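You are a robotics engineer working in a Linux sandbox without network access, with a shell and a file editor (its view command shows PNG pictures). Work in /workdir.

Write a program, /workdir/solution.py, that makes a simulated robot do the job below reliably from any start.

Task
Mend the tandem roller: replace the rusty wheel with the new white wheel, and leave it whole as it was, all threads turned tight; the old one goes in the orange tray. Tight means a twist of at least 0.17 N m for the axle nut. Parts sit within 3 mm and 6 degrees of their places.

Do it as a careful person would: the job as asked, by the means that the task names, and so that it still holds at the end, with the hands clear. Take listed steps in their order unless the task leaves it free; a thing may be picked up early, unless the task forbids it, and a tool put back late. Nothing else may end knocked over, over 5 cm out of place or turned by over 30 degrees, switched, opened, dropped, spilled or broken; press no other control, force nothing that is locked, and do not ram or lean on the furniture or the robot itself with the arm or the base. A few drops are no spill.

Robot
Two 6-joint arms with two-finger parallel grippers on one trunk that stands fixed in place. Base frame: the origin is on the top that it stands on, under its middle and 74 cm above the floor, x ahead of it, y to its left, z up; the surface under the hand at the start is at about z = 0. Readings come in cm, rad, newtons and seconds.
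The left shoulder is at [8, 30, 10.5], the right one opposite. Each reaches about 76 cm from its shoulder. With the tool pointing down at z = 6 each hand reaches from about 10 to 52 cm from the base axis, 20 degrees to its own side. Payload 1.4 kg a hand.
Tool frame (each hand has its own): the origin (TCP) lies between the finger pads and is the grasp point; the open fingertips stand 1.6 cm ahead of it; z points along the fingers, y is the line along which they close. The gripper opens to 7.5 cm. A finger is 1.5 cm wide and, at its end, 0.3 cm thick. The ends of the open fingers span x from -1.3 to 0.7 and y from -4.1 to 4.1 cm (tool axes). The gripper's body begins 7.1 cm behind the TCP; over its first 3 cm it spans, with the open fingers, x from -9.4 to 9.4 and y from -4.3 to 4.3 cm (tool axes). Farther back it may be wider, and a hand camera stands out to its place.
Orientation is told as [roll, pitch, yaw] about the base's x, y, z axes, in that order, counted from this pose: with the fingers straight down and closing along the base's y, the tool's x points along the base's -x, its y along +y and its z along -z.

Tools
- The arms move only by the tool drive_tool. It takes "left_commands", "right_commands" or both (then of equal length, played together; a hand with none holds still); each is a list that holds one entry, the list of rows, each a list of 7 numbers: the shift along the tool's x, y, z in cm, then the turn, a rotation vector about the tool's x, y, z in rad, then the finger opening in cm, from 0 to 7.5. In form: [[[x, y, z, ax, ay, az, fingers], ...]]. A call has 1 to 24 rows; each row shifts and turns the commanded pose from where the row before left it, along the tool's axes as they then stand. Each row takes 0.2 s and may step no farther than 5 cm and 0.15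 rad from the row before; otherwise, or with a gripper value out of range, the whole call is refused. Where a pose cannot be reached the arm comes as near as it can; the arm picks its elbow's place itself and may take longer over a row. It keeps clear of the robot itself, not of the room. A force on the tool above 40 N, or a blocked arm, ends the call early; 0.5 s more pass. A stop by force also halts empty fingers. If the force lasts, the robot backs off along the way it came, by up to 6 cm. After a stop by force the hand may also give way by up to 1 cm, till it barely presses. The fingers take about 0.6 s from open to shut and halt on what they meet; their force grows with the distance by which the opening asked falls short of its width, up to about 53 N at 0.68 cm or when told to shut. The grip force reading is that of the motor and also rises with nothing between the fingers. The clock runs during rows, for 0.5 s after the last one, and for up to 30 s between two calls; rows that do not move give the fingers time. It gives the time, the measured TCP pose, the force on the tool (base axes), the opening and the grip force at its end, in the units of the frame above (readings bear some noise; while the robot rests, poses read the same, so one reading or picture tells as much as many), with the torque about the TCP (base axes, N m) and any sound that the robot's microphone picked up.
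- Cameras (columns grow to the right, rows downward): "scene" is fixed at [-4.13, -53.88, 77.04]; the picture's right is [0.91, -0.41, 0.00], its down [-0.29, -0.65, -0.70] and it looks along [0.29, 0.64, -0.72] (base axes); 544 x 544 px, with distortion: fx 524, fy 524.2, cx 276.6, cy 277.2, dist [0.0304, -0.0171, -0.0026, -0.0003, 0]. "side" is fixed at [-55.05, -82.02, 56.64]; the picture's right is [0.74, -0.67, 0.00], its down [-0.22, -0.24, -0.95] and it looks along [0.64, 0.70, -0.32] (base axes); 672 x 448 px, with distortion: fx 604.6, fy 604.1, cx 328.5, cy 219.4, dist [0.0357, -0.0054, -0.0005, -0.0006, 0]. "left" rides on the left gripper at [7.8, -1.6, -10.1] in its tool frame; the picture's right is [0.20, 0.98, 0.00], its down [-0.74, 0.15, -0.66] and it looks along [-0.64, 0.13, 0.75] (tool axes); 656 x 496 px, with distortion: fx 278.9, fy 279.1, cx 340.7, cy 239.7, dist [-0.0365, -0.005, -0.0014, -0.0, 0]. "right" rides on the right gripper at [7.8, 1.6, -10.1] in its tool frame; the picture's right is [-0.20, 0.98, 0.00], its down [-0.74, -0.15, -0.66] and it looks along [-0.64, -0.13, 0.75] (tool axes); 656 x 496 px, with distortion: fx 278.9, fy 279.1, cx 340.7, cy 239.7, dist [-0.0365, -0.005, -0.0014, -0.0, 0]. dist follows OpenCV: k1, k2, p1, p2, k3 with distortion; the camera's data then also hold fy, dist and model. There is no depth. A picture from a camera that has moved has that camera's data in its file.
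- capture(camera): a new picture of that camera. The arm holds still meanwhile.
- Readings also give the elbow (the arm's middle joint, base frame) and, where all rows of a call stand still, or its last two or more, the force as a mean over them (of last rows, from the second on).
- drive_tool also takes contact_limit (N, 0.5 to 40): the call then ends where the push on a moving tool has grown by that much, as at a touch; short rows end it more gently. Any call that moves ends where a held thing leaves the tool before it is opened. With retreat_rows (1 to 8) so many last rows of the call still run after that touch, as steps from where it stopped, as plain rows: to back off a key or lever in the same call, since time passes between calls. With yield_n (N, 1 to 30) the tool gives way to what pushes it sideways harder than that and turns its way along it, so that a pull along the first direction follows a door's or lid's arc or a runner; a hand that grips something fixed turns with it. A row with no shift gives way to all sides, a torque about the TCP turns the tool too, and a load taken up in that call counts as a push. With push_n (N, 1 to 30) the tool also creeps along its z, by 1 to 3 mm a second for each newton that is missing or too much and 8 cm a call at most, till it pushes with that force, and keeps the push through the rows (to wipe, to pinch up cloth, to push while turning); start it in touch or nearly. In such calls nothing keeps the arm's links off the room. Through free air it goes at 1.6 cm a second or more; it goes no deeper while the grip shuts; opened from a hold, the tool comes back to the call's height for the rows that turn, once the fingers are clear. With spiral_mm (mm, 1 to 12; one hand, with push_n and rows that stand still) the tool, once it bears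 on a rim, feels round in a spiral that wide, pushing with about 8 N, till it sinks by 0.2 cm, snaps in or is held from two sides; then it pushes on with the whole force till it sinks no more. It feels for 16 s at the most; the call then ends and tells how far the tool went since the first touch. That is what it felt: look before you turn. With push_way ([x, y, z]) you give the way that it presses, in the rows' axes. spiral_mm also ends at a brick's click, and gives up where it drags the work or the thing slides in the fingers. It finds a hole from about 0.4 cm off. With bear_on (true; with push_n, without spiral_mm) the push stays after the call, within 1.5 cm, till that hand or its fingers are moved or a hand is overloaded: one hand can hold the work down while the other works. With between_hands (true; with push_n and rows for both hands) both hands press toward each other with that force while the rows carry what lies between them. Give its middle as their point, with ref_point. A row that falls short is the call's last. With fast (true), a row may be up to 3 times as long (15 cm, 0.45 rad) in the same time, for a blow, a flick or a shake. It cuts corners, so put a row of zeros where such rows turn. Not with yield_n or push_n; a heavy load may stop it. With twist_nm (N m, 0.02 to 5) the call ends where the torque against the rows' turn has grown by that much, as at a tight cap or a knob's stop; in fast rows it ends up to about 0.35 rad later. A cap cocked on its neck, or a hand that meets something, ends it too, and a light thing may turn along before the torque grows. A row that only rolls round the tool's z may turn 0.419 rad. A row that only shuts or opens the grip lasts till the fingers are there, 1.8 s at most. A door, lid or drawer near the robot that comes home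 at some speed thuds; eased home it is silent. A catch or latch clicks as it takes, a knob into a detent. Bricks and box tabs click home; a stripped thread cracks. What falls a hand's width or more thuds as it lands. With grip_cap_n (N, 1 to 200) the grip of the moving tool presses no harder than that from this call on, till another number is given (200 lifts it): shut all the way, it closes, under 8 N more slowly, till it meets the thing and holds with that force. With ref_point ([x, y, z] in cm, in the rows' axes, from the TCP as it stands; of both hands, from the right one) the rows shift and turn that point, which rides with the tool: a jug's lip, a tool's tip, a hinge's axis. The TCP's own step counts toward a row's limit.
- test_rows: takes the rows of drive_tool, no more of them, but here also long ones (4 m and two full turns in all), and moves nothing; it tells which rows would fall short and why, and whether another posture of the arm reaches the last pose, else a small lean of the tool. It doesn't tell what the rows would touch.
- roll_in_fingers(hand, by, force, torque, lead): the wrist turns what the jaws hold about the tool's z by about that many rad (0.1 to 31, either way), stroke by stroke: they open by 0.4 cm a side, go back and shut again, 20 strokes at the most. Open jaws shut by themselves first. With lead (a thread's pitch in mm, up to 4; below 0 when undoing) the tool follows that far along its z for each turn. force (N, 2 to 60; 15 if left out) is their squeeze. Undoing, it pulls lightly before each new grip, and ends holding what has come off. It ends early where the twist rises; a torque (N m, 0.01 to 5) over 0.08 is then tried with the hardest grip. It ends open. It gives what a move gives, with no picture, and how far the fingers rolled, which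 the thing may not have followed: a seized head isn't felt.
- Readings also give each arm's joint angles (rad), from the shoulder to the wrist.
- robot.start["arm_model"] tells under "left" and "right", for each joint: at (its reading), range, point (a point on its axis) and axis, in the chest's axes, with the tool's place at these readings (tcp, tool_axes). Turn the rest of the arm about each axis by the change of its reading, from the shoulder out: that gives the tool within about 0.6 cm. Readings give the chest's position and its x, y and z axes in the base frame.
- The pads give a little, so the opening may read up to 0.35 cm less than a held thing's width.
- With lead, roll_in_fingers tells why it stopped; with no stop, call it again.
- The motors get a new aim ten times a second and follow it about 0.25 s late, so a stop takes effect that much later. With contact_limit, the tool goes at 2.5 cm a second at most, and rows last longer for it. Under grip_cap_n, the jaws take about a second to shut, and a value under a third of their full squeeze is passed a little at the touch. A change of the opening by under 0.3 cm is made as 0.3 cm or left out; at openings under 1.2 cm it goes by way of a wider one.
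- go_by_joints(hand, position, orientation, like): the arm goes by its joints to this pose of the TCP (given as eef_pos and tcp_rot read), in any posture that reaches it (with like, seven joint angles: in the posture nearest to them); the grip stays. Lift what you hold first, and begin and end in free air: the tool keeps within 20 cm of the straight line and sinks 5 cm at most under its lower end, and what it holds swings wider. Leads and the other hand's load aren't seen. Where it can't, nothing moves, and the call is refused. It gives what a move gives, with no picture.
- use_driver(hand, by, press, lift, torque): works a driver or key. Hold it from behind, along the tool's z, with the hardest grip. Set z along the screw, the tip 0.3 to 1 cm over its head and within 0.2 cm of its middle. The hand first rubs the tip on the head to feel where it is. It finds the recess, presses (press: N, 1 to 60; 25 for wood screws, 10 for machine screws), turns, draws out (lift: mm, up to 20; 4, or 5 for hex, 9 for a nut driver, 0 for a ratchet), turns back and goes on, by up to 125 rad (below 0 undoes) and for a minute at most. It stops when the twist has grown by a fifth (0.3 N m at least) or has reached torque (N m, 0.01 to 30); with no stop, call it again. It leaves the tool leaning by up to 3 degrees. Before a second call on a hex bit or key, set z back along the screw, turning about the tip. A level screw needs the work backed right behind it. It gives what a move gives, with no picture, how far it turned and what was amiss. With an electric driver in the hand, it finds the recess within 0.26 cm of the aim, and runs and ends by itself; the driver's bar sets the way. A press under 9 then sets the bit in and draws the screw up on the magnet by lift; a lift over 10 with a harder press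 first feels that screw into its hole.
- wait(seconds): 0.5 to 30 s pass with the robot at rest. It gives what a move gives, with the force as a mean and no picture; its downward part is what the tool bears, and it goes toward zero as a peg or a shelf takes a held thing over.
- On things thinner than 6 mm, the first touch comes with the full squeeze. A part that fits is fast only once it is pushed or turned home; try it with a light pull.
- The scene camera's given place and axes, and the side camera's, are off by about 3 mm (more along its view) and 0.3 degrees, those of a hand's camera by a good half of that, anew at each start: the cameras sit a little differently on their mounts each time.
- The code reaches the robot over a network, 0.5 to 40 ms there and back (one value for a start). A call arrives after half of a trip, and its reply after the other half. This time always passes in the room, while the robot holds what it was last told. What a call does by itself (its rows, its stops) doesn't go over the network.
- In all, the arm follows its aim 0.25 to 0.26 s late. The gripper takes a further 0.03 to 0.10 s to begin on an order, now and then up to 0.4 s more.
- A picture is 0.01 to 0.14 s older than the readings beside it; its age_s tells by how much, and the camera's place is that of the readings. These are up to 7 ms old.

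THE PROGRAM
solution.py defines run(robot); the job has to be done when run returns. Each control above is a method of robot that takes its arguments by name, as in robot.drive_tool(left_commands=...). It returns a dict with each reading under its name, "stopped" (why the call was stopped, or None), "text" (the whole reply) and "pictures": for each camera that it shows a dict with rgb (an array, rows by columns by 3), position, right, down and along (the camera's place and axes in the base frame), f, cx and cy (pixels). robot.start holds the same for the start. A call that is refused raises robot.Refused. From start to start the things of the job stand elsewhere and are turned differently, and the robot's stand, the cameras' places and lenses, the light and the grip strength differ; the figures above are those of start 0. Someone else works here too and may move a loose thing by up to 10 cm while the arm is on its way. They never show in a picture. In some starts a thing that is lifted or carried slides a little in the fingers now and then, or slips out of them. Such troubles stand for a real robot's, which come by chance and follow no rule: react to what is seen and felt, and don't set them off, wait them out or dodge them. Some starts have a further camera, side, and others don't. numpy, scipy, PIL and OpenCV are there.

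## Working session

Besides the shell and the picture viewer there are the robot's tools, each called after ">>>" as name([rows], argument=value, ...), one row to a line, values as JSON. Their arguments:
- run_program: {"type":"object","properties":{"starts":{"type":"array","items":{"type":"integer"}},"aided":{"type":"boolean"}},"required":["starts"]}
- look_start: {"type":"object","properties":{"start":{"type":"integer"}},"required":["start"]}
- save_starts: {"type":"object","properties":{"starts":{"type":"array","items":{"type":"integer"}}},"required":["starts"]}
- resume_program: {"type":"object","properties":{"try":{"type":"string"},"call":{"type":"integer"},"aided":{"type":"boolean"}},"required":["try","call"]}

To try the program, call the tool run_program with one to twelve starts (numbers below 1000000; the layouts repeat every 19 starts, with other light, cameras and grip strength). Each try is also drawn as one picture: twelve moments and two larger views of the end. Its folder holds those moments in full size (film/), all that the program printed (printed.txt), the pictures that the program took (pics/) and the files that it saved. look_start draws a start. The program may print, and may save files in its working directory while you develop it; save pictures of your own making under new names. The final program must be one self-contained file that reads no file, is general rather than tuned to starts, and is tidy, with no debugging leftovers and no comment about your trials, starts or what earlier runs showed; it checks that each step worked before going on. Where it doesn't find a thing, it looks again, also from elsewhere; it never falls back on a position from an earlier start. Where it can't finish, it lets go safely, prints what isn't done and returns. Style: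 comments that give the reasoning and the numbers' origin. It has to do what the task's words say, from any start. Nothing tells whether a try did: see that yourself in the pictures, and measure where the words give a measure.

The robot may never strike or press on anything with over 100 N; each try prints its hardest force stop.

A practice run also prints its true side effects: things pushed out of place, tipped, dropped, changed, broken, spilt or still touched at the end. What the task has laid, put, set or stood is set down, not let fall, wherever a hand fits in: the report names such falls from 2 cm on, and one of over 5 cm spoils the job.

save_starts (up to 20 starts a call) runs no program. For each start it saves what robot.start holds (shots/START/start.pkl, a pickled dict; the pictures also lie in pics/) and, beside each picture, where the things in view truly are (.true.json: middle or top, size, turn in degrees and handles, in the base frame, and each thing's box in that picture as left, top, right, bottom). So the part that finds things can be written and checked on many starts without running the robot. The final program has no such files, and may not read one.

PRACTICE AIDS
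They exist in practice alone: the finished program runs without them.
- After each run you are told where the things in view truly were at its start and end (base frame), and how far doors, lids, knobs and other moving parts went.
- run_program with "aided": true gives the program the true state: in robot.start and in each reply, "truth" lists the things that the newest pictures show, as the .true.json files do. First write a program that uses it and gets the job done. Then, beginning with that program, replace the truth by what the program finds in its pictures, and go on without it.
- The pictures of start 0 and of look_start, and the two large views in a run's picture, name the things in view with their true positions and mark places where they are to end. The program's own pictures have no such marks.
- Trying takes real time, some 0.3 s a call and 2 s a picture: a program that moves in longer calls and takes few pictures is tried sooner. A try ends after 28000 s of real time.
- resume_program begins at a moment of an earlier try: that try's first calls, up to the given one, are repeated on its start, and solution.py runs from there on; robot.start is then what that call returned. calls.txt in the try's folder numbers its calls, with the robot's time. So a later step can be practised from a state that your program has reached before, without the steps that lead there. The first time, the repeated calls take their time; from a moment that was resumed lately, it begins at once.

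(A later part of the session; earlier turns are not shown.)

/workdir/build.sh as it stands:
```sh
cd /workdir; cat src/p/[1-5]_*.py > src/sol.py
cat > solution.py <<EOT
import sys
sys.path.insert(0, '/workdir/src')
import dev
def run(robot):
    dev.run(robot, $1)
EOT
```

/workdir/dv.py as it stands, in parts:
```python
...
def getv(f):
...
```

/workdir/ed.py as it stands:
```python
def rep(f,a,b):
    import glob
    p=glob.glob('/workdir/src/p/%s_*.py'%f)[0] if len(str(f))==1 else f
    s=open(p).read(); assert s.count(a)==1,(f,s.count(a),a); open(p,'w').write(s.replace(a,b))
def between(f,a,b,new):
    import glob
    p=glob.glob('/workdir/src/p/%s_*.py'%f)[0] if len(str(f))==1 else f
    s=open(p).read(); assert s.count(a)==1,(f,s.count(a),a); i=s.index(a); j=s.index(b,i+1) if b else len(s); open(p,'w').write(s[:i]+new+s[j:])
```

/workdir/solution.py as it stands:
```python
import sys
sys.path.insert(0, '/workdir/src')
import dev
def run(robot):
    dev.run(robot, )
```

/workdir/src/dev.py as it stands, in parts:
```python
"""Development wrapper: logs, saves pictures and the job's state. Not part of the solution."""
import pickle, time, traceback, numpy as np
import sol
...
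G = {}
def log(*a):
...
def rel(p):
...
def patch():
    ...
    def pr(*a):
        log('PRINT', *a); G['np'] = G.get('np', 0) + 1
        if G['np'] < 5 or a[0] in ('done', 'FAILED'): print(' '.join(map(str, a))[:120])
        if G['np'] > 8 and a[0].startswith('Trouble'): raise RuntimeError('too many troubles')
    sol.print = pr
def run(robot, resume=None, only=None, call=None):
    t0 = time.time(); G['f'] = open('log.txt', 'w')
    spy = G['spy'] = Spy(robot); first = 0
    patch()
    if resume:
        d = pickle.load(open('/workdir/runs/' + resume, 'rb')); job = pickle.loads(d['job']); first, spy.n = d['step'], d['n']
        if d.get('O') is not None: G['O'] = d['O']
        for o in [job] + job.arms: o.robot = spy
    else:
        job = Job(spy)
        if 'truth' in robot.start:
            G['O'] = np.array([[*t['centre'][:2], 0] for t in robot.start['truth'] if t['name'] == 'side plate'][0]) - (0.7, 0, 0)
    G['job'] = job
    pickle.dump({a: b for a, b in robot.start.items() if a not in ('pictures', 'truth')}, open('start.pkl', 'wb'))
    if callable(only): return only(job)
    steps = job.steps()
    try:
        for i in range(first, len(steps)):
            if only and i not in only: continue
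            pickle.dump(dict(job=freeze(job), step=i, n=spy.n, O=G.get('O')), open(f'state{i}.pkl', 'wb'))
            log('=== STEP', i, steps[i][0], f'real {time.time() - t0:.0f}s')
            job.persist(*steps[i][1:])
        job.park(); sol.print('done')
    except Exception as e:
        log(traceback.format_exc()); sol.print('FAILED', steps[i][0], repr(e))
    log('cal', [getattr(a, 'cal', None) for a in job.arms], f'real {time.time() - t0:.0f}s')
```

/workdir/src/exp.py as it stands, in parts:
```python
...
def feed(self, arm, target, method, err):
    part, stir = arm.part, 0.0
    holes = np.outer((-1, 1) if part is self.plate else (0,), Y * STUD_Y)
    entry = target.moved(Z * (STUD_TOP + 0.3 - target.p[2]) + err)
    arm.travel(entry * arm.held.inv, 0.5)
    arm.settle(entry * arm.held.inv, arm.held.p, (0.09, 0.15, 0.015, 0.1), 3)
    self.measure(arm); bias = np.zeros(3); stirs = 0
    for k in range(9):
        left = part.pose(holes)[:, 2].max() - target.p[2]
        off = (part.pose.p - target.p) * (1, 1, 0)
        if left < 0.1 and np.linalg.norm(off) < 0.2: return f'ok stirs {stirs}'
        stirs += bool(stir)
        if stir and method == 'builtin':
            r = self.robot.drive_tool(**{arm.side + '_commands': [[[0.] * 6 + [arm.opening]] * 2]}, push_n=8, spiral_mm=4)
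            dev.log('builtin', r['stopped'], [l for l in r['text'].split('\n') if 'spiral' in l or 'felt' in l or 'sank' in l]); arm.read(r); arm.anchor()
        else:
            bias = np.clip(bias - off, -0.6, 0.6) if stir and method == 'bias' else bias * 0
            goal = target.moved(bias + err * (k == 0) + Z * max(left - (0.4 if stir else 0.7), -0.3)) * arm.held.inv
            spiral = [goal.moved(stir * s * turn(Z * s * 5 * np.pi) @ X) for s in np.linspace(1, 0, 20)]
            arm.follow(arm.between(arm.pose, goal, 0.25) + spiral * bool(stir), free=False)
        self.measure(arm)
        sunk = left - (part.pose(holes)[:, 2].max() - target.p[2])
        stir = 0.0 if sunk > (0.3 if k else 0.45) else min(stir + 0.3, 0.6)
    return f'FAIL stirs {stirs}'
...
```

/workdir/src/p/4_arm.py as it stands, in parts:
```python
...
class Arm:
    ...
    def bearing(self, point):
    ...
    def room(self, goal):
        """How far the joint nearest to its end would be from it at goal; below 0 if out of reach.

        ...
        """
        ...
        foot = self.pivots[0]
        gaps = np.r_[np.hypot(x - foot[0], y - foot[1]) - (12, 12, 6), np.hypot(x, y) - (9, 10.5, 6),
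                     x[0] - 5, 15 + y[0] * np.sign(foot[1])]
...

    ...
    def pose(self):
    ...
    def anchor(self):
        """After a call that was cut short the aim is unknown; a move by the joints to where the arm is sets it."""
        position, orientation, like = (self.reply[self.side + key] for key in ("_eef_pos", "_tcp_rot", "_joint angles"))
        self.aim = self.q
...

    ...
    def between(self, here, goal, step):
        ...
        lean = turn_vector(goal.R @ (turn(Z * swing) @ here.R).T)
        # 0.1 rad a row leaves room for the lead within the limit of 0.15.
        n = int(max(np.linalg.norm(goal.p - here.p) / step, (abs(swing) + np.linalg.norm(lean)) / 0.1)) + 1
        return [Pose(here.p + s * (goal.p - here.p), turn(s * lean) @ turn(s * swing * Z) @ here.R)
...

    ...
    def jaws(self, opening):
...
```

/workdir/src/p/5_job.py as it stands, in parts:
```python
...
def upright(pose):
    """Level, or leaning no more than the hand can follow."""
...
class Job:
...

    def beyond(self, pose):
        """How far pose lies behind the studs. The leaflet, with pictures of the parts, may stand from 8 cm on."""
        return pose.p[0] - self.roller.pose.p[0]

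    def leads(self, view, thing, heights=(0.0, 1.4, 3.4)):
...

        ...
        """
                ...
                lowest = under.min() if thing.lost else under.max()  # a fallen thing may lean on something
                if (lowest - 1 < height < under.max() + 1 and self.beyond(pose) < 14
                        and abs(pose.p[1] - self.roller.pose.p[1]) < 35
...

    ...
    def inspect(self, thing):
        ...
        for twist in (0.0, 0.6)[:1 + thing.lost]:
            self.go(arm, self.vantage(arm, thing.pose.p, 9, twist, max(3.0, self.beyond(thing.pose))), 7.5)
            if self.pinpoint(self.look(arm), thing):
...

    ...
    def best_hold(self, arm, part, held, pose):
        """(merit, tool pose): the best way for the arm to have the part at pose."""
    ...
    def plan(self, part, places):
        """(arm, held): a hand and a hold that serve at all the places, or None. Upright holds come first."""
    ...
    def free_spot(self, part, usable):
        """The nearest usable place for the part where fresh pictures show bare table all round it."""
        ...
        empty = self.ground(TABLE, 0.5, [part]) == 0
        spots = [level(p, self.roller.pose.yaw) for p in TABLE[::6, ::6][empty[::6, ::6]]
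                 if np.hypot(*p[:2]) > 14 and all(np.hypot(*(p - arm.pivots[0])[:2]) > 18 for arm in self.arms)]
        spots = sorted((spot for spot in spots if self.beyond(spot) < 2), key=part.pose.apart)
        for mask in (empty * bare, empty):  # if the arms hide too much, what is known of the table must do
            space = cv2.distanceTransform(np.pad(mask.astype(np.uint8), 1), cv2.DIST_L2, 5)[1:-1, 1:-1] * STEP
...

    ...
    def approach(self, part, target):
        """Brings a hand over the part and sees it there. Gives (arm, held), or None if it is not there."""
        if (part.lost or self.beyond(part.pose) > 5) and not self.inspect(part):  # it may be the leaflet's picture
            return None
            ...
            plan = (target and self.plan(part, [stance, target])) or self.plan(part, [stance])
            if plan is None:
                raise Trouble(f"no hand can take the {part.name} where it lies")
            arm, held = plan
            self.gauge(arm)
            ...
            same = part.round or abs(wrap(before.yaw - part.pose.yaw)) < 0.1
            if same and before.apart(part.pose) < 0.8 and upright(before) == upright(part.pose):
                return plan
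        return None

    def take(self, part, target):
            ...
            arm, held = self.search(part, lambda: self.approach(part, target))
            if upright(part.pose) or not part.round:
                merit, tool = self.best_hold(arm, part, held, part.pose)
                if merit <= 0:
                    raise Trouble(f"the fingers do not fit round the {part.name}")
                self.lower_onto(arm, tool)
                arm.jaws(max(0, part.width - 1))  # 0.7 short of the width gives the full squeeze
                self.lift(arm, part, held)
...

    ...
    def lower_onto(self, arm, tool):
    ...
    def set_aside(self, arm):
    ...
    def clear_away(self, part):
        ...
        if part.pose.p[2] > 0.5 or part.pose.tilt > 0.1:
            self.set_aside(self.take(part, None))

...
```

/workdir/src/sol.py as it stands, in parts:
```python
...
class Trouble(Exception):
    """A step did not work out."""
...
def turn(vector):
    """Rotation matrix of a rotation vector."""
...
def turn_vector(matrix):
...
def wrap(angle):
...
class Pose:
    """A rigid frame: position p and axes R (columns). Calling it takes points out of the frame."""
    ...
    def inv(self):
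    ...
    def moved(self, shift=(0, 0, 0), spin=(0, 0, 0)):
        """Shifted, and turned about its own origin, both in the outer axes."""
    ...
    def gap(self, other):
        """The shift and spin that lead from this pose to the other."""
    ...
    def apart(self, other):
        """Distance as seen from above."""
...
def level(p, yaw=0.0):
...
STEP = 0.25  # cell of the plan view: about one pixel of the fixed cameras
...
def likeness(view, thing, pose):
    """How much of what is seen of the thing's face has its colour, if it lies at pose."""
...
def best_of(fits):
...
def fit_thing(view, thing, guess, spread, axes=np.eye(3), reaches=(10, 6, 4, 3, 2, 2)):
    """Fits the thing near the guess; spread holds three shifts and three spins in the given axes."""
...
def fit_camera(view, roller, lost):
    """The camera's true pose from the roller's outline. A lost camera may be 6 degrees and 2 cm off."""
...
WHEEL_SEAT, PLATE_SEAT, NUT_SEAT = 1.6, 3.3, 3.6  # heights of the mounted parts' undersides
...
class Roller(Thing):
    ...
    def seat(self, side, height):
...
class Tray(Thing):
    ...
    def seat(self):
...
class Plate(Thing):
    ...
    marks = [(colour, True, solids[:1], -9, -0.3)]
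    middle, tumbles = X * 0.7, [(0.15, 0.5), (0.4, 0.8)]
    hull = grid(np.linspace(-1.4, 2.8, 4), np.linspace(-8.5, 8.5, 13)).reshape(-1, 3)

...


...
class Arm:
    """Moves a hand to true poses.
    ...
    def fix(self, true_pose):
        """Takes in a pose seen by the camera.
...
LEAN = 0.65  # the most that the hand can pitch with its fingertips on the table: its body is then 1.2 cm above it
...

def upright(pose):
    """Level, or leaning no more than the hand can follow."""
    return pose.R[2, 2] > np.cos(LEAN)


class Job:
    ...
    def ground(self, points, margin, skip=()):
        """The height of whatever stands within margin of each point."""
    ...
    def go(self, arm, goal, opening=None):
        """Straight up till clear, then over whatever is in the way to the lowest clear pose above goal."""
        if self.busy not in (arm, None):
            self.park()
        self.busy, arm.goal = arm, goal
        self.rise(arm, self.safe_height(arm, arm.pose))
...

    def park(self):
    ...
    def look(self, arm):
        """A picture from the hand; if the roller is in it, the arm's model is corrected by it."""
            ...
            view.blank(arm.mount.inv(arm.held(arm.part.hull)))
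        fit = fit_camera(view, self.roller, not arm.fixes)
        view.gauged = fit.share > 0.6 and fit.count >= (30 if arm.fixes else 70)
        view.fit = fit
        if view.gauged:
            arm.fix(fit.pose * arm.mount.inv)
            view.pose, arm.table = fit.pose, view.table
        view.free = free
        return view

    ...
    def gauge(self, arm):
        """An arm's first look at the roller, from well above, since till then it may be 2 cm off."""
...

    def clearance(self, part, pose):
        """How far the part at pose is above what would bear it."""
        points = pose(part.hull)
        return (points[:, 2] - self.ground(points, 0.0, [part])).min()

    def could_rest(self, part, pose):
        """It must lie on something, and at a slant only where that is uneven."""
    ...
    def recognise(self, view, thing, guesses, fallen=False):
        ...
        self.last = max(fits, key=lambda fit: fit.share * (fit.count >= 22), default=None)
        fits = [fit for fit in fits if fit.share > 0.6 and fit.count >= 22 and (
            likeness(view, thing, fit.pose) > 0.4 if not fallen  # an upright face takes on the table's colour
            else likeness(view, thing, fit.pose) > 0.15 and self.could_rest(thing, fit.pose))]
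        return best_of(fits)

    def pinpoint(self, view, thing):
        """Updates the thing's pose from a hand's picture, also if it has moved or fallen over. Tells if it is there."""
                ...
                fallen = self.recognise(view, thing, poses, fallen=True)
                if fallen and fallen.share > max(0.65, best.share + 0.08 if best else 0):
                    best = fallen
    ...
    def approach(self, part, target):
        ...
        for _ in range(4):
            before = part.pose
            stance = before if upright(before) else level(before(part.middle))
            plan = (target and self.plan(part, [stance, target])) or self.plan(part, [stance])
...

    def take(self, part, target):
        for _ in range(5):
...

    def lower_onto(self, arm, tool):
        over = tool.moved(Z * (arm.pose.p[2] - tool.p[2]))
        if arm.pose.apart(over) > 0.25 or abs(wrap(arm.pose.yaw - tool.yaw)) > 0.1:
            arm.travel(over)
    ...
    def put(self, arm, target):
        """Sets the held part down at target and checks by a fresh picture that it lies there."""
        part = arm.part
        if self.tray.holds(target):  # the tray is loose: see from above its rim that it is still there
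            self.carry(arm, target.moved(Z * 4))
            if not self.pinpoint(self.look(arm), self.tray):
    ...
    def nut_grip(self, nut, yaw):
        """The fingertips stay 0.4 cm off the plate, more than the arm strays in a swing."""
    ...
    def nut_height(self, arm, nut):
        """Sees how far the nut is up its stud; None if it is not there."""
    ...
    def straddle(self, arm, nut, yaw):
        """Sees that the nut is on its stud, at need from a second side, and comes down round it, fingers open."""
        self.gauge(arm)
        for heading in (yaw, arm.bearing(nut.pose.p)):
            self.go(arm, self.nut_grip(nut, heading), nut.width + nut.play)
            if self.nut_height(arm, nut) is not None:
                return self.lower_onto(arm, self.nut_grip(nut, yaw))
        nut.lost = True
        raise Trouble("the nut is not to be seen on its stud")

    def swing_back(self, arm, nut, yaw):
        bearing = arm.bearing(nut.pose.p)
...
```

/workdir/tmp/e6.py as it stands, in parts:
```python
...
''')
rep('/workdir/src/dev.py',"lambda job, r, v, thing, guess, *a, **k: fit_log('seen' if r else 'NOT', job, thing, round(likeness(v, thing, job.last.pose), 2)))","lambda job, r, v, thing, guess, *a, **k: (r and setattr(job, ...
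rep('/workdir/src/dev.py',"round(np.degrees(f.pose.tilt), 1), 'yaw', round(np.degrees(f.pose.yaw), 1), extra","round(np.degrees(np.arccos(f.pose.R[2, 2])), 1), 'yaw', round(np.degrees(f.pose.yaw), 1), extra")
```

```bash
cd /workdir; python3 - <<'E'
from ed import *
# 1 anchor
rep(4,'''        """After a call that was cut short the aim is unknown; a move by the joints to where the arm is sets it."""''',
'''        """A stop of either hand leaves both aims unknown; a move by the joints to where the arm is sets its own."""''')
rep(5,'''        if self.busy not in (arm, None):
            self.park()
        self.busy, arm.goal = arm, goal''','''        if self.busy is not arm:
            self.park()
            arm.anchor()
        self.busy, arm.goal = arm, goal''')
rep(5,'''        part = arm.part
        if part is None:
            arm.jaws(min(''','''        arm.anchor()
        part = arm.part
        if part is None:
            arm.jaws(min(''')
# 2 look
rep(5,'''        fit = fit_camera(view, self.roller, not arm.fixes)
        view.gauged = fit.share > 0.6 and fit.count >= (30 if arm.fixes else 70)
        view.fit = fit
        if view.gauged:
            arm.fix(fit.pose * arm.mount.inv)
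            view.pose, arm.table = fit.pose, view.table
        view.free = free''','''        # Till a few sightings have settled the model, a new posture may put the camera far off.
        for lost in [False] * bool(arm.fixes) + [True] * (len(arm.fixes) < 5):
            fit = view.fit = fit_camera(view, self.roller, lost)
            view.gauged = fit.share > (0.7 if lost else 0.6) and fit.count >= (60 if lost else 30)
            if view.gauged:
                arm.fix(fit.pose * arm.mount.inv)
                view.pose, arm.table = fit.pose, view.table
                break
        view.free = free''')
# 3 between
rep(4,'''        # 0.1 rad a row leaves room for the lead within the limit of 0.15.
        n = int(max(np.linalg.norm(goal.p - here.p) / step, (abs(swing) + np.linalg.norm(lean)) / 0.1)) + 1''',
'''        # 0.1 rad a row leaves room for the lead within the limit of 0.15. A lean swings the fingers 25 cm below the wrist.
        bend = np.linalg.norm(lean)
        n = int(max(np.linalg.norm(goal.p - here.p) / step, 25 * bend / step, (abs(swing) + bend) / 0.1)) + 1''')
# 4 room
rep(4,'(12, 12, 6)','(10, 12.5, 6)')
# 5 clearance
between(5,'''    def clearance(self, part, pose):''','''    def could_rest(''','''    def clearance(self, part, pose):
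        """How far the part at pose is above what would bear it. A loose thing may lie over it as well as under it."""
        points, loose = pose(part.hull), [self.plate, self.kept, self.rusty, self.spare] + self.nuts
        return np.clip(0, *((points[:, 2] - self.ground(points, 0.0, skip)).min() for skip in ([part], loose)))

''')
rep(5,'''        fits = [fit for fit in fits if fit.share > 0.6 and fit.count >= 22 and (
            likeness(view, thing, fit.pose) > 0.4 if not fallen  # an upright face takes on the table's colour
            else likeness(view, thing, fit.pose) > 0.15 and self.could_rest(thing, fit.pose))]
        return best_of(fits)''','''        return best_of(fit for fit in fits if fit.share > 0.6 and fit.count >= 22
                       and likeness(view, thing, fit.pose) > (0.15 if fallen else 0.4)  # on edge it mirrors the table
                       and (thing is self.tray or self.could_rest(thing, fit.pose)))''')
E
sh build.sh ""; cat tmp/reg.py | head -50
```

```text
"""Offline check of pinpoint on saved hand pictures. usage: reg.py lost(0/1) name-part glob..."""
import sys; sys.path.insert(0,'/workdir')
from dv import *
import collections, time
lost=int(sys.argv[1]); key=sys.argv[2]; rng=np.random.default_rng(0); out=collections.Counter(); bad=[]; t0=time.time()
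step=int(sys.argv[3])
for f in sorted(sum((glob.glob(g) for g in sys.argv[4:]),[]))[::step]:
    v=getv(f); job=v.job
    if v.arm is None or v.arm.part or not v.r['truth'] or v.table is None or not v.arm.fixes: continue
    for a in job.arms: a.mishaps=[]
    for th in [job.spare,job.rusty,job.plate]+job.nuts:
        if key not in th.name and key!='all' or th.pose is None: continue
        nm={'new white wheel':'white wheel'}.get(th.name,th.name)
        c=[t for t in v.r['truth'] if t['name']==nm and 'centre' in t]
        others=[o for o in job.things if o is not th and o.name==th.name and o.pose is not None]
        P=lambda t: v.O(np.array(t['centre'])-v.r['O'])
        c=[t for t in c if all(np.hypot(*(P(t)-o.pose.p)[:2])>1.5 for o in others)]
        if len(c)!=1: continue
        t=c[0]; mid=P(t); tilt=min(t['tilt'],180-t['tilt']) if 'wheel' in nm else t['tilt']
        if (tilt>8)!=bool(lost==2): continue
        if 'wheel' in nm and 2<mid[2]<3 and tilt<8 and job.plate.pose is not None and job.on_stud(job.plate,job.plate.pose): continue
        uv=v.project(mid+circ((0,0,0),1.0,8))
        if not v.sees(uv[None]).all() or np.linalg.norm(v.pose.p-mid)>27: continue
        keep=th.pose; base=mid-(Z*0.8 if th is not job.plate else 0)
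        if th is job.plate:
            if keep.apart(Pose(mid))>1.5: continue
            base=keep.p
            if any(n.pose is not None and n.pose.apart(keep)<5 for n in job.nuts): continue
        th.pose=level((base if lost!=2 else base*(1,1,0))+rng.normal(0,.3+1.0*bool(lost),3)*(1,1,0),keep.yaw); th.lost=bool(lost)
        job.last=None; ok=job.pinpoint(v,th)
        res='none'
        if ok:
            m=th.pose(th.middle); ang=np.degrees(np.arccos(th.pose.R[2,2]))
            res='ok' if np.hypot(*(m-mid)[:2])<0.6 and abs(ang-tilt)<15 else 'WRONG'
        out[th.name,res]+=1
        if res!='ok': bad.append(f'{f[5:]} {th.name} {res} true {v.O.inv(mid)} tilt {t["tilt"]} '+(f'got {v.O.inv(m)} {ang:.0f}' if ok else '')+(f' share {job.last.share:.2f}' if job.last else ''))
        th.pose,th.lost=keep,False
print(sorted(out.items()),f'{time.time()-t0:.0f}s'); print('\n'.join(bad[:int(__import__("os").environ.get("N",20))]))
```

```bash
cd /workdir; python3 - <<'E'
from ed import *
rep(5,'''                       and (thing is self.tray or self.could_rest(thing, fit.pose)))''','''                       and (not fallen or self.could_rest(thing, fit.pose)))''')
# 6 spots
between(5,'''        spots = [level(p, self.roller.pose.yaw) for p in TABLE''','''        for mask in (empty * bare, empty)''','''        places = [p for p in TABLE[::6, ::6][empty[::6, ::6]]
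                  if np.hypot(*p[:2]) > 14 and all(np.hypot(*(p - arm.pivots[0])[:2]) > 18 for arm in self.arms)]
        spots = [level(p, self.roller.pose.yaw + yaw) for yaw in ([0] if part.round else [0, -1, 1]) for p in places]
        spots = sorted((spot for spot in spots if self.beyond(spot(part.hull)).max() < 4.5),
                       key=lambda spot: part.pose.apart(spot) + 12 * abs(spot.yaw - self.roller.pose.yaw))
''')
rep(5,'''    def beyond(self, pose):
        """How far pose lies behind the studs. The leaflet, with pictures of the parts, may stand from 8 cm on."""
        return pose.p[0] - self.roller.pose.p[0]''','''    def beyond(self, points):
        """How far points lie behind the studs. The leaflet, with pictures of the parts, may stand from 8 cm on."""
        return points[..., 0] - self.roller.pose.p[0]''')
rep(5,'self.beyond(pose) < 14','self.beyond(pose.p) < 14')
rep(5,'self.beyond(thing.pose))','self.beyond(thing.pose.p))')
rep(5,'self.beyond(part.pose) > 5','self.beyond(part.pose.p) > 5')
rep(5,'''            self.set_aside(self.take(part, None))''','''            stance = level(part.pose.p, part.pose.yaw)  # the hand that takes it must have somewhere to put it
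            self.set_aside(self.take(part, self.free_spot(part, lambda spot: self.plan(part, [stance, spot]))))''')
# 7 approach
rep(5,'''            if plan is None:
                raise Trouble(f"no hand can take''','''            if plan is None:
                part.lost = True  # a closer look may tell otherwise
                raise Trouble(f"no hand can take''')
rep(5,'''            if same and before.apart(part.pose) < 0.8 and upright(before) == upright(part.pose):
                return plan''','''            if same and before.apart(part.pose) < 0.8 and upright(before) == upright(part.pose) and (
                    not upright(before) or self.best_hold(arm, part, held, part.pose)[0] > 0):
                return plan''')
rep(5,'''            if upright(part.pose) or not part.round:
                merit, tool = self.best_hold(arm, part, held, part.pose)
                if merit <= 0:
                    raise Trouble(f"the fingers do not fit round the {part.name}")
                self.lower_onto(arm, tool)
''','''            if upright(part.pose):
                self.lower_onto(arm, self.best_hold(arm, part, held, part.pose)[1])
''')
E
grep -n "def roll_over" -A8 src/p/5_job.py | head -12
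```

```text
341:    def roll_over(self, part):
342-        """Turns a round part that stands on edge or on its head toward upright.
343-
344-        It is taken across its level diameter and set down with the hand pitched, past the angle from which it
345-        tips over by itself. From its head that takes a pitch each way, and gets it only as far as its edge.
346-        """
347-        middle, axis = part.pose(part.middle), part.pose.R[:, 2]
348-        tips = middle + Z * max(-0.4, self.ground(middle, 0.0, [part]) + 0.6 - middle[2])
349-        ways = [(np.arctan2(axis[1], axis[0]) + half, 0) for half in (0, np.pi)]
```

```bash
cd /workdir; python3 - <<'E'
from ed import *
rep(5,'''def upright(pose):
    """Level, or leaning no more than the hand can follow."""
    return pose.R[2, 2] > np.cos(LEAN)
''','''def upright(part):
    """Level, or leaning no more than the hand can follow. Sideways, as for the plate, the hand's body is slimmer."""
    return part.pose.R[2, 2] > np.cos(LEAN if part.round else 0.95)
''')
between(5,'''            before = part.pose
            stance =''','''    def take(self''','''            before, steep = part.pose, not upright(part)
            stance = level(before(part.middle)) if steep else before
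            plan = (target and self.plan(part, [stance, target])) or self.plan(part, [stance])
            if plan is None or (steep and not part.round):
                part.lost = True  # another look may tell otherwise
                raise Trouble(f"no hand can take the {part.name} as it lies")
            arm, held = plan
            self.gauge(arm)
            self.go(arm, self.best_hold(arm, part, held, stance)[1], part.width + part.play)
            if not self.pinpoint(self.look(arm), part):
                arm.mishaps.append(arm.goal)
                return None
            same = before.apart(part.pose) < 0.8 and (part.round or abs(wrap(before.yaw - part.pose.yaw)) < 0.1)
            if same and (self.best_hold(arm, part, held, part.pose)[0] > 0 if upright(part) else steep):
                return plan
        return None

''')
rep(5,'''            if upright(part.pose):
                self.lower_onto(arm, self.best_hold(arm, part, held, part.pose)[1])
''','''            if upright(part):
                self.lower_onto(arm, self.best_hold(arm, part, held, part.pose)[1], Z if part.round else part.pose.R[:, 2])
''')
rep(5,'''    def lower_onto(self, arm, tool):
        over = tool.moved(Z * (arm.pose.p[2] - tool.p[2]))
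''','''    def lower_onto(self, arm, tool, axis=Z):
        """Brings the open hand down along the axis to the pose tool."""
        over = tool.moved(axis / axis[2] * (arm.pose.p[2] - tool.p[2]))
''')
rep(3,'''X * 0.7, [(0.15, 0.5), (0.4, 0.8)]''','''X * 0.7, [(0.15, 0.5), (0.35, 0.7), (0.7, 1.2)]''')
between(5,'''        """Sees that the nut is on its stud, at need''','''        nut.lost = True
        raise Trouble("the nut is not to be seen on its stud")''','''        """Sees that the nut is on its stud, at need from a second side, and comes down round it, fingers open."""
        self.gauge(arm)
        for heading in (yaw, arm.bearing(nut.pose.p)):
            self.go(arm, self.nut_grip(nut, heading), nut.width + nut.play)
            if self.nut_height(arm, nut) is not None:
                if heading != yaw:
                    self.go(arm, self.nut_grip(nut, yaw))
                    self.look(arm)
                return self.lower_onto(arm, self.nut_grip(nut, yaw))
''')
rep('/workdir/src/dev.py','''def run(robot, resume=None, only=None, call=None):
''','''def chaos(p, names):
    """simulated slips in carrying"""
    rng = np.random.default_rng(int(abs(G['spy'].start['left_eef_pos'][0] * 100 + G['spy'].start['right_eef_pos'][2] * 1e4))); f = Arm.follow; G['limit'] = 30; count = {}
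    def follow(arm, poses, free=True):
        if arm.part and poses[0].apart(poses[-1]) > 3 and any(n in arm.part.name for n in names) and rng.random() < p and count.get((arm.part, G.get('step')), 0) < 2 and sys._getframe(3).f_code.co_name != 'recover':
            count[arm.part, G.get('step')] = count.get((arm.part, G.get('step')), 0) + 1
            f(arm, poses[:rng.integers(1, len(poses))], free); o = arm.opening
            log('DROP', arm.part.name, rel((arm.pose * arm.held).p))
            arm.robot.drive_tool(**{arm.side + '_commands': [[[0.] * 6 + [min(7.5, arm.part.width + 0.8)]]]}); arm.told = arm.part.width + 0.8
            arm.robot.wait(seconds=1); arm.jaws(o)
            raise Trouble('DROPPED')
        f(arm, poses, free)
    Arm.follow = follow
def run(robot, resume=None, only=None, call=None, drops=None):
''')
rep('/workdir/src/dev.py',"G['np'] > 8 and","G['np'] > G.get('limit', 8) and")
rep('/workdir/src/dev.py',"import pickle, time,","import sys, pickle, time,")
rep('/workdir/src/dev.py',"    patch()\n","    patch()\n    if drops: chaos(*drops)\n")
rep('/workdir/src/dev.py',"            log('=== STEP'","            G['step'] = i; log('=== STEP'")
rep('/workdir/src/dev.py',"if G['np'] < 5 or a[0] in","if G['np'] < (1 if 'limit' in G else 5) or a[0] in")
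E
sh build.sh ""; cat > tmp/t1.py <<'E'
import sys; sys.path.insert(0,'/workdir')
from dv import *
import time
for f in ['205/v0057_right','206/v0064_right','206/v0059_right']:
    v=getv('runs/034_start'+f+'.pkl'); job=v.job
    fit=fit_camera(v,job.roller,True); print(f,fit.count,fit.share,v.pose.gap(fit.pose))
for n in (104,106,108,122,125,129,131):
    v=getv(f'runs/034_start202/v{n:04d}_left.pkl'); job=v.job; pl=job.plate; pl.lost=True; t=time.time()
    ok=job.pinpoint(v,pl); print(n,ok,job.roller.pose.inv(pl.pose.p),np.degrees(turn_vector(pl.pose.R)),round(time.time()-t))
for a in job.arms: a.mishaps=[]
pl.pose=job.roller.pose*Pose((-7.34,9.44,0.43),turn(np.radians([-1,-17,-5.4]))); print(job.plan(pl,[pl.pose]))
t=time.time(); print(job.plan(pl,[pl.pose,job.roller.seat(0,PLATE_SEAT)]),time.time()-t)
E
python3 tmp/t1.py
```

```text
205/v0057_right 73 1.0 [-0.61  0.    0.04  0.    0.    0.01]
206/v0064_right 77 1.0 [-1.12 -0.1  -0.06 -0.   -0.01  0.01]
206/v0059_right 68 0.4755244755244755 [-0.75  1.12 -0.8   0.09 -0.05  0.05]
104 True [-7.37  9.46  0.5 ] [ -1.42 -17.29  -5.42] 7
106 True [-7.32  9.47  0.59] [ -1.18 -18.62  -5.39] 7
108 True [-7.33  9.47  0.6 ] [ -1.25 -18.22  -5.37] 7
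122 True [-7.39  9.46  0.52] [ -1.53 -17.3   -5.51] 7
125 True [-7.33  9.41  0.48] [ -0.6  -16.88  -5.24] 7
129 True [-7.39  9.46  0.52] [ -1.53 -17.38  -5.56] 8
131 True [-7.35  9.34  0.11] [ 0.    0.   -5.45] 7
(<sol.Arm object at 0x7f0fc9d3e990>, <sol.Pose object at 0x7f0fc9304fb0>)
(<sol.Arm object at 0x7f0fc9d3e990>, <sol.Pose object at 0x7f0fc93058b0>) 0.035064697265625
```

```bash
cd /workdir; cat > tmp/t2.py <<'E'
import sys; sys.path.insert(0,'/workdir')
from dv import *
v=getv(f'runs/034_start202/v0131_left.pkl'); job=v.job; pl=job.plate; pl.lost=True
f0=Job.recognise
def rec(self,*a,**k):
    r=f0(self,*a,**k); print(len(a[2]),r and (r.count,round(r.share,2),job.roller.pose.inv(r.pose.p),np.degrees(turn_vector(r.pose.R)))); return r
Job.recognise=rec
print(job.roller.pose.inv(pl.pose.p)); job.pinpoint(v,pl)
g=job.roller.pose*Pose((-7.34,9.44,0.43),turn(np.radians([-1,-17,-5.4]))); f=fit_thing(v,pl,g,(1,1,.5,.25,.25,.1)); print(f.count,f.share,job.roller.pose.inv(f.pose.p),np.degrees(turn_vector(f.pose.R)))
E
python3 tmp/t2.py
```

```text
[-8.15  9.82  2.07]
1 None
77 (np.int64(98), np.float64(0.87), array([-7.35,  9.34,  0.11]), array([-0.2 , -1.  , -5.45]))
396 (np.int64(106), np.float64(0.95), array([-7.33,  9.39,  0.44]), array([ -0.71, -17.45,  -5.4 ]))
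106 0.9464285714285714 [-7.33  9.39  0.44] [ -0.69 -17.45  -5.4 ]
```

```bash
cd /workdir; python3 - <<'E'
from ed import *
rep(5,'''best.share + 0.08 if best else 0):''','''best.share + 5 / best.count if best else 0):  # five edges more''')
E
sh build.sh "drops=(0.55, ['nut','wheel','plate'])"; python3 tmp/t2.py | tail -1; python3 tmp/reg.py 1 all 25 'runs/034_start20[013]/v0*_[lr]*.pkl'
```

```text
106 0.9464285714285714 [-7.33  9.39  0.44] [ -0.69 -17.45  -5.4 ]
[(('axle nut', 'ok'), 6), (('new white wheel', 'ok'), 3), (('rusty wheel', 'ok'), 2), (('side plate', 'ok'), 2)] 15s
```

>>> run_program(starts=[209,212,213,214,215,216,217,218], aided=true)

```text
start 209: the program ran to its end; ended at 504 s after 274 calls; force stops 0; side effects: none; picture: runs/035_start209/film.png
truly, at the start (base frame, cm): white wheel middle [32.8, 4.6, 2.4], turned -90.0 degrees; white wheel middle [18.0, 23.2, 0.8], turned -49.0 degrees; side plate middle [33.5, 1.0, 4.1], turned -90.0 degrees; axle nut middle [32.8, 4.6, 4.2], turned -90.0 degrees; axle nut middle [32.8, -2.6, 4.2], turned -90.0 degrees; rusty wheel middle [32.8, -2.6, 2.4], turned -90.0 degrees; orange tray top [32.8, -22.5, 0.4], turned -90.0 degrees; orange tray middle [32.8, -22.5, 1.5], turned -90.0 degrees; plate gasket middle [35.8, -43.5, 2.0], turned 0.0 degrees; parts board middle [33.8, -46.5, 0.9], turned -90.0 degrees; plate nut middle [22.0, -40.7, 1.5], turned -90.0 degrees; backplate middle [35.8, -50.7, 2.1], turned 0.0 degrees; plate nut middle [22.0, -46.3, 1.5], turned -90.0 degrees; leaflet middle [59.7, 1.9, 13.3], turned -90.0 degrees; door offcut middle [37.8, -69.0, 3.2], turned -90.0 degrees; leaflet middle [58.9, -69.0, 13.3], turned -90.0 degrees
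truly, at the end (base frame, cm): white wheel middle [32.8, 4.6, 2.4], turned -90.0 degrees; white wheel middle [18.0, 23.2, 0.8], turned -49.0 degrees; side plate middle [25.0, 3.8, 0.8], turned -94.0 degrees; axle nut middle [19.4, -3.9, 0.7], turned -92.0 degrees; axle nut middle [11.8, -12.7, 0.7], turned 13.0 degrees; rusty wheel middle [32.8, -2.6, 2.4], turned -90.0 degrees; orange tray top [32.8, -22.5, 0.4], turned -90.0 degrees; orange tray middle [32.8, -22.5, 1.5], turned -90.0 degrees; plate gasket middle [35.8, -43.5, 2.0], turned 0.0 degrees; parts board middle [33.8, -46.5, 0.9], turned -90.0 degrees; backplate middle [35.8, -50.7, 2.1], turned 0.0 degrees; plate nut middle [22.0, -40.7, 1.5], turned -90.0 degrees; plate nut middle [22.0, -46.3, 1.5], turned -90.0 degrees; thumb turn middle [22.0, -52.1, 1.9], turned -90.0 degrees; leaflet middle [59.7, 1.9, 13.3], turned -90.0 degrees; door offcut middle [37.8, -69.0, 3.2], turned -90.0 degrees
FAILED lift the side plate off Trouble('no hand can take the side plate as it lies')

start 212: the program ran to its end; ended at 469 s after 271 calls; force stops 0; side effects: none; picture: runs/035_start212/film.png
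truly, at the start (base frame, cm): white wheel middle [32.8, 4.6, 2.4], turned -90.0 degrees; white wheel middle [13.1, 2.0, 0.8], turned 92.0 degrees; side plate middle [33.5, 1.0, 4.1], turned -90.0 degrees; axle nut middle [32.8, 4.6, 4.2], turned -90.0 degrees; axle nut middle [32.8, -2.6, 4.2], turned -90.0 degrees; rusty wheel middle [32.8, -2.6, 2.4], turned -90.0 degrees; orange tray top [32.8, -22.5, 0.4], turned -90.0 degrees; orange tray middle [32.8, -22.5, 1.5], turned -90.0 degrees; plate gasket middle [35.8, -43.5, 2.0], turned 0.0 degrees; parts board middle [33.8, -46.5, 0.9], turned -90.0 degrees; plate nut middle [22.0, -40.7, 1.5], turned -90.0 degrees; backplate middle [35.8, -50.7, 2.1], turned 0.0 degrees; leaflet middle [54.3, 7.4, 13.3], turned -85.0 degrees; plate nut middle [22.0, -46.3, 1.5], turned -90.0 degrees; thumb turn middle [22.0, -52.1, 1.9], turned -90.0 degrees; door offcut middle [37.8, -69.0, 3.2], turned -90.0 degrees
truly, at the end (base frame, cm): white wheel middle [32.8, 4.6, 2.4], turned -90.0 degrees; white wheel middle [32.8, -2.6, 2.4], turned -42.0 degrees; side plate middle [22.5, -7.7, 0.8], turned -91.0 degrees; axle nut middle [25.7, 5.6, 0.7], turned -5.0 degrees; axle nut middle [26.5, -8.6, 0.7], turned -25.0 degrees; rusty wheel middle [32.8, -22.4, 1.2], turned -73.0 degrees; orange tray top [32.8, -22.5, 0.4], turned -90.0 degrees; orange tray middle [32.8, -22.5, 1.5], turned -90.0 degrees; leaflet middle [54.3, 7.4, 13.3], turned -85.0 degrees; plate nut middle [22.0, -40.7, 1.5], turned -90.0 degrees; plate nut middle [22.0, -46.3, 1.5], turned -90.0 degrees; plate gasket middle [35.8, -43.5, 2.0], turned 0.0 degrees; parts board middle [33.8, -46.5, 0.9], turned -90.0 degrees; thumb turn middle [22.0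, -52.1, 1.9], turned -90.0 degrees; backplate middle [35.8, -50.7, 2.1], turned 0.0 degrees
FAILED put the side plate back Trouble('no hand can take the side plate as it lies')

start 213: the program ran to its end; ended at 976 s after 538 calls; force stops 0; side effects: none; picture: runs/035_start213/film.png
truly, at the start (base frame, cm): white wheel middle [32.8, 14.6, 2.4], turned -90.0 degrees; white wheel middle [42.8, 15.4, 0.8], turned -155.0 degrees; side plate middle [33.5, 11.0, 4.1], turned -90.0 degrees; axle nut middle [32.8, 14.6, 4.2], turned -90.0 degrees; axle nut middle [32.8, 7.4, 4.2], turned -90.0 degrees; rusty wheel middle [32.8, 7.4, 2.4], turned -90.0 degrees; orange tray top [32.8, -12.5, 0.4], turned -90.0 degrees; plate gasket middle [35.8, -33.5, 2.0], turned 0.0 degrees; parts board middle [33.8, -36.5, 0.9], turned -90.0 degrees; backplate middle [35.8, -40.7, 2.1], turned 0.0 degrees; leaflet middle [59.3, 19.6, 13.3], turned -91.0 degrees; orange tray middle [32.8, -12.5, 1.5], turned -90.0 degrees; door offcut middle [37.8, -59.0, 3.2], turned -90.0 degrees; leaflet middle [58.9, -59.0, 13.3], turned -90.0 degrees
truly, at the end (base frame, cm): white wheel middle [32.8, 14.6, 2.4], turned -104.0 degrees; white wheel middle [32.8, 7.4, 2.4], turned 159.0 degrees; side plate middle [33.4, 11.0, 4.1], turned -90.0 degrees; axle nut middle [32.8, 14.6, 4.2], turned 179.0 degrees; axle nut middle [32.8, 7.4, 4.2], turned -80.0 degrees; rusty wheel middle [33.7, -12.2, 1.2], turned -2.0 degrees; orange tray top [33.6, -12.6, 0.4], turned -92.0 degrees; plate gasket middle [35.8, -33.5, 2.0], turned 0.0 degrees; parts board middle [33.8, -36.5, 0.9], turned -90.0 degrees; backplate middle [35.8, -40.7, 2.1], turned 0.0 degrees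; leaflet middle [59.3, 19.6, 13.3], turned -91.0 degrees; orange tray middle [33.6, -12.6, 1.5], turned -92.0 degrees; door offcut middle [37.8, -59.0, 3.2], turned -90.0 degrees; leaflet middle [58.9, -59.0, 13.3], turned -90.0 degrees
done

start 214: the program ran to its end; ended at 612 s after 344 calls; force stops 0; side effects: none; picture: runs/035_start214/film.png
truly, at the start (base frame, cm): white wheel middle [27.8, 4.6, 2.4], turned -90.0 degrees; white wheel middle [35.9, 10.5, 0.8], turned 82.0 degrees; side plate middle [28.5, 1.0, 4.1], turned -90.0 degrees; axle nut middle [27.8, 4.6, 4.2], turned -90.0 degrees; axle nut middle [27.8, -2.6, 4.2], turned -90.0 degrees; rusty wheel middle [27.8, -2.6, 2.4], turned -90.0 degrees; orange tray top [27.8, -22.5, 0.4], turned -90.0 degrees; orange tray middle [27.8, -22.5, 1.5], turned -90.0 degrees; plate gasket middle [30.8, -43.5, 2.0], turned 0.0 degrees; parts board middle [28.8, -46.5, 0.9], turned -90.0 degrees; backplate middle [30.8, -50.7, 2.1], turned 0.0 degrees; plate nut middle [17.0, -40.7, 1.5], turned -90.0 degrees; leaflet middle [53.2, 2.9, 13.3], turned -89.0 degrees; plate nut middle [17.0, -46.3, 1.5], turned -90.0 degrees; thumb turn middle [17.0, -52.1, 1.9], turned -90.0 degrees; door offcut middle [32.8, -69.0, 3.2], turned -90.0 degrees
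truly, at the end (base frame, cm): white wheel middle [27.8, 4.6, 2.4], turned -90.0 degrees; white wheel middle [27.8, -2.6, 2.4], turned 38.0 degrees; side plate middle [21.3, 5.3, 1.8], turned -89.0 degrees; axle nut middle [19.9, 4.0, 0.9], turned -23.0 degrees; axle nut middle [13.3, -5.1, 0.7], turned 47.0 degrees; rusty wheel middle [27.8, -19.3, 1.2], turned -113.0 degrees; orange tray top [27.8, -22.5, 0.4], turned -90.0 degrees; orange tray middle [27.8, -22.5, 1.5], turned -90.0 degrees; plate gasket middle [30.8, -43.5, 2.0], turned 0.0 degrees; parts board middle [28.8, -46.5, 0.9], turned -90.0 degrees; backplate middle [30.8, -50.7, 2.1], turned 0.0 degrees; plate nut middle [17.0, -40.7, 1.5], turned -90.0 degrees; plate nut middle [17.0, -46.3, 1.5], turned -90.0 degrees; thumb turn middle [17.0, -52.1, 1.9], turned -90.0 degrees; leaflet middle [53.2, 2.9, 13.3], turned -89.0 degrees; door offcut middle [32.8, -69.0, 3.2], turned -90.0 degrees
FAILED put the side plate back Trouble('no hand can take the side plate as it lies')

start 215: the program ran to its end; ended at 505 s after 276 calls; force stops 0; side effects: none; picture: runs/035_start215/film.png
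truly, at the start (base frame, cm): white wheel middle [32.8, 4.6, 2.4], turned -90.0 degrees; white wheel middle [21.1, 6.3, 0.8], turned -80.0 degrees; side plate middle [33.5, 1.0, 4.1], turned -90.0 degrees; axle nut middle [32.8, 4.6, 4.2], turned -90.0 degrees; axle nut middle [32.8, -2.6, 4.2], turned -90.0 degrees; rusty wheel middle [32.8, -2.6, 2.4], turned -90.0 degrees; orange tray top [32.8, -22.5, 0.4], turned -90.0 degrees; orange tray middle [32.8, -22.5, 1.5], turned -90.0 degrees; plate gasket middle [35.8, -43.5, 2.0], turned 0.0 degrees; leaflet middle [53.9, 11.8, 13.3], turned -77.0 degrees; parts board middle [33.8, -46.5, 0.9], turned -90.0 degrees; plate nut middle [22.0, -40.7, 1.5], turned -90.0 degrees; backplate middle [35.8, -50.7, 2.1], turned 0.0 degrees; plate nut middle [22.0, -46.3, 1.5], turned -90.0 degrees; door offcut middle [37.8, -69.0, 3.2], turned -90.0 degrees; leaflet middle [58.9, -69.0, 13.3], turned -90.0 degrees
truly, at the end (base frame, cm): white wheel middle [32.8, 4.6, 2.4], turned -90.0 degrees; white wheel middle [21.1, 6.3, 0.8], turned -80.0 degrees; side plate middle [26.0, 2.3, 0.8], turned -90.0 degrees; axle nut middle [22.3, -5.5, 0.7], turned -48.0 degrees; axle nut middle [16.3, -3.9, 0.7], turned -27.0 degrees; rusty wheel middle [32.8, -2.6, 2.4], turned -90.0 degrees; orange tray top [32.8, -22.5, 0.4], turned -90.0 degrees; orange tray middle [32.8, -22.5, 1.5], turned -90.0 degrees; plate gasket middle [35.8, -43.5, 2.0], turned 0.0 degrees; parts board middle [33.8, -46.5, 0.9], turned -90.0 degrees; plate nut middle [22.0, -40.7, 1.5], turned -90.0 degrees; backplate middle [35.8, -50.7, 2.1], turned 0.0 degrees; plate nut middle [22.0, -46.3, 1.5], turned -90.0 degrees; leaflet middle [53.9, 11.8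, 13.3], turned -77.0 degrees; thumb turn middle [22.0, -52.1, 1.9], turned -90.0 degrees; door offcut middle [37.8, -69.0, 3.2], turned -90.0 degrees
FAILED lift the side plate off Trouble('no hand can take the side plate as it lies')

start 216: the program ran to its end; ended at 1260 s after 775 calls; force stops 0; side effects: none; picture: runs/035_start216/film.png
truly, at the start (base frame, cm): white wheel middle [37.8, 4.6, 2.4], turned -90.0 degrees; white wheel middle [26.6, -4.2, 0.8], turned -7.0 degrees; side plate middle [38.5, 1.0, 4.1], turned -90.0 degrees; axle nut middle [37.8, 4.6, 4.2], turned -90.0 degrees; axle nut middle [37.8, -2.6, 4.2], turned -90.0 degrees; rusty wheel middle [37.8, -2.6, 2.4], turned -90.0 degrees; orange tray top [37.8, -22.5, 0.4], turned -90.0 degrees; orange tray middle [37.8, -22.5, 1.5], turned -90.0 degrees; plate gasket middle [40.8, -43.5, 2.0], turned 0.0 degrees; plate nut middle [27.0, -40.7, 1.5], turned -90.0 degrees; parts board middle [38.8, -46.5, 0.9], turned -90.0 degrees; backplate middle [40.8, -50.7, 2.1], turned 0.0 degrees; plate nut middle [27.0, -46.3, 1.5], turned -90.0 degrees; thumb turn middle [27.0, -52.1, 1.9], turned -90.0 degrees; leaflet middle [60.5, -7.4, 13.3], turned -94.0 degrees; door offcut middle [42.8, -69.0, 3.2], turned -90.0 degrees
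truly, at the end (base frame, cm): white wheel middle [37.9, 4.6, 2.4], turned -92.0 degrees; white wheel middle [37.9, -2.6, 2.4], turned 51.0 degrees; side plate middle [38.5, 1.1, 4.1], turned -89.0 degrees; axle nut middle [37.8, 4.6, 4.2], turned 136.0 degrees; axle nut middle [37.8, -2.6, 4.2], turned 144.0 degrees; rusty wheel middle [37.5, -22.6, 1.2], turned 120.0 degrees; orange tray top [37.8, -22.5, 0.4], turned -90.0 degrees; orange tray middle [37.8, -22.5, 1.5], turned -90.0 degrees; plate gasket middle [40.8, -43.5, 2.0], turned 0.0 degrees; plate nut middle [27.0, -40.7, 1.5], turned -90.0 degrees; parts board middle [38.8, -46.5, 0.9], turned -90.0 degrees; backplate middle [40.8, -50.7, 2.1], turned 0.0 degrees; plate nut middle [27.0, -46.3, 1.5], turned -90.0 degrees; thumb turn middle [27.0, -52.1, 1.9], turned -90.0 degrees; leaflet middle [60.5, -7.4, 13.3], turned -94.0 degrees; door offcut middle [42.8, -69.0, 3.2], turned -90.0 degrees
done

start 217: the program ran to its end; ended at 852 s after 473 calls; force stops 0; side effects: none; picture: runs/035_start217/film.png
truly, at the start (base frame, cm): white wheel middle [32.8, 4.6, 2.4], turned -90.0 degrees; white wheel middle [22.0, 16.6, 0.8], turned 46.0 degrees; side plate middle [33.5, 1.0, 4.1], turned -90.0 degrees; axle nut middle [32.8, 4.6, 4.2], turned -90.0 degrees; axle nut middle [32.8, -2.6, 4.2], turned -90.0 degrees; rusty wheel middle [32.8, -2.6, 2.4], turned -90.0 degrees; orange tray top [32.8, -22.5, 0.4], turned -90.0 degrees; orange tray middle [32.8, -22.5, 1.5], turned -90.0 degrees; plate gasket middle [35.8, -43.5, 2.0], turned 0.0 degrees; parts board middle [33.8, -46.5, 0.9], turned -90.0 degrees; plate nut middle [22.0, -40.7, 1.5], turned -90.0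 degrees; backplate middle [35.8, -50.7, 2.1], turned 0.0 degrees; plate nut middle [22.0, -46.3, 1.5], turned -90.0 degrees; leaflet middle [57.4, 6.4, 13.3], turned -97.0 degrees; thumb turn middle [22.0, -52.1, 1.9], turned -90.0 degrees; door offcut middle [37.8, -69.0, 3.2], turned -90.0 degrees
truly, at the end (base frame, cm): white wheel middle [32.8, 4.6, 2.4], turned -90.0 degrees; white wheel middle [32.8, -2.6, 2.4], turned 137.0 degrees; side plate middle [33.5, 1.0, 4.1], turned -90.0 degrees; axle nut middle [32.8, -2.6, 4.2], turned 22.0 degrees; axle nut middle [32.8, 4.6, 4.2], turned -104.0 degrees; rusty wheel middle [32.8, -22.3, 1.2], turned -163.0 degrees; orange tray top [32.8, -22.5, 0.4], turned -90.0 degrees; orange tray middle [32.8, -22.5, 1.5], turned -90.0 degrees; plate gasket middle [35.8, -43.5, 2.0], turned 0.0 degrees; parts board middle [33.8, -46.5, 0.9], turned -90.0 degrees; plate nut middle [22.0, -40.7, 1.5], turned -90.0 degrees; backplate middle [35.8, -50.7, 2.1], turned 0.0 degrees; plate nut middle [22.0, -46.3, 1.5], turned -90.0 degrees; leaflet middle [57.4, 6.4, 13.3], turned -97.0 degrees; thumb turn middle [22.0, -52.1, 1.9], turned -90.0 degrees; door offcut middle [37.8, -69.0, 3.2], turned -90.0 degrees
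done

start 218: the program ran to its end; ended at 937 s after 516 calls; force stops 0; side effects: none; picture: runs/035_start218/film.png
truly, at the start (base frame, cm): white wheel middle [32.8, 4.6, 2.4], turned -90.0 degrees; white wheel middle [23.2, 21.3, 0.8], turned 55.0 degrees; side plate middle [33.5, 1.0, 4.1], turned -90.0 degrees; axle nut middle [32.8, 4.6, 4.2], turned -90.0 degrees; axle nut middle [32.8, -2.6, 4.2], turned -90.0 degrees; rusty wheel middle [32.8, -2.6, 2.4], turned -90.0 degrees; orange tray top [32.8, -22.5, 0.4], turned -90.0 degrees; orange tray middle [32.8, -22.5, 1.5], turned -90.0 degrees; plate gasket middle [35.8, -43.5, 2.0], turned 0.0 degrees; parts board middle [33.8, -46.5, 0.9], turned -90.0 degrees; plate nut middle [22.0, -40.7, 1.5], turned -90.0 degrees; backplate middle [35.8, -50.7, 2.1], turned 0.0 degrees; leaflet middle [53.0, -7.9, 13.3], turned -91.0 degrees; plate nut middle [22.0, -46.3, 1.5], turned -90.0 degrees; thumb turn middle [22.0, -52.1, 1.9], turned -90.0 degrees; door offcut middle [37.8, -69.0, 3.2], turned -90.0 degrees
truly, at the end (base frame, cm): white wheel middle [32.8, 4.6, 2.4], turned -90.0 degrees; white wheel middle [32.9, -2.6, 2.4], turned 115.0 degrees; side plate middle [33.5, 1.0, 4.1], turned -90.0 degrees; axle nut middle [32.8, 4.6, 4.2], turned 34.0 degrees; axle nut middle [32.8, -2.6, 4.2], turned 74.0 degrees; rusty wheel middle [32.6, -22.5, 1.2], turned -91.0 degrees; orange tray top [32.8, -22.5, 0.4], turned -90.0 degrees; orange tray middle [32.8, -22.5, 1.5], turned -90.0 degrees; plate gasket middle [35.8, -43.5, 2.0], turned 0.0 degrees; parts board middle [33.8, -46.5, 0.9], turned -90.0 degrees; plate nut middle [22.0, -40.7, 1.5], turned -90.0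 degrees; backplate middle [35.8, -50.7, 2.1], turned 0.0 degrees; leaflet middle [53.0, -7.9, 13.3], turned -91.0 degrees; plate nut middle [22.0, -46.3, 1.5], turned -90.0 degrees; thumb turn middle [22.0, -52.1, 1.9], turned -90.0 degrees; door offcut middle [37.8, -69.0, 3.2], turned -90.0 degrees
done
```

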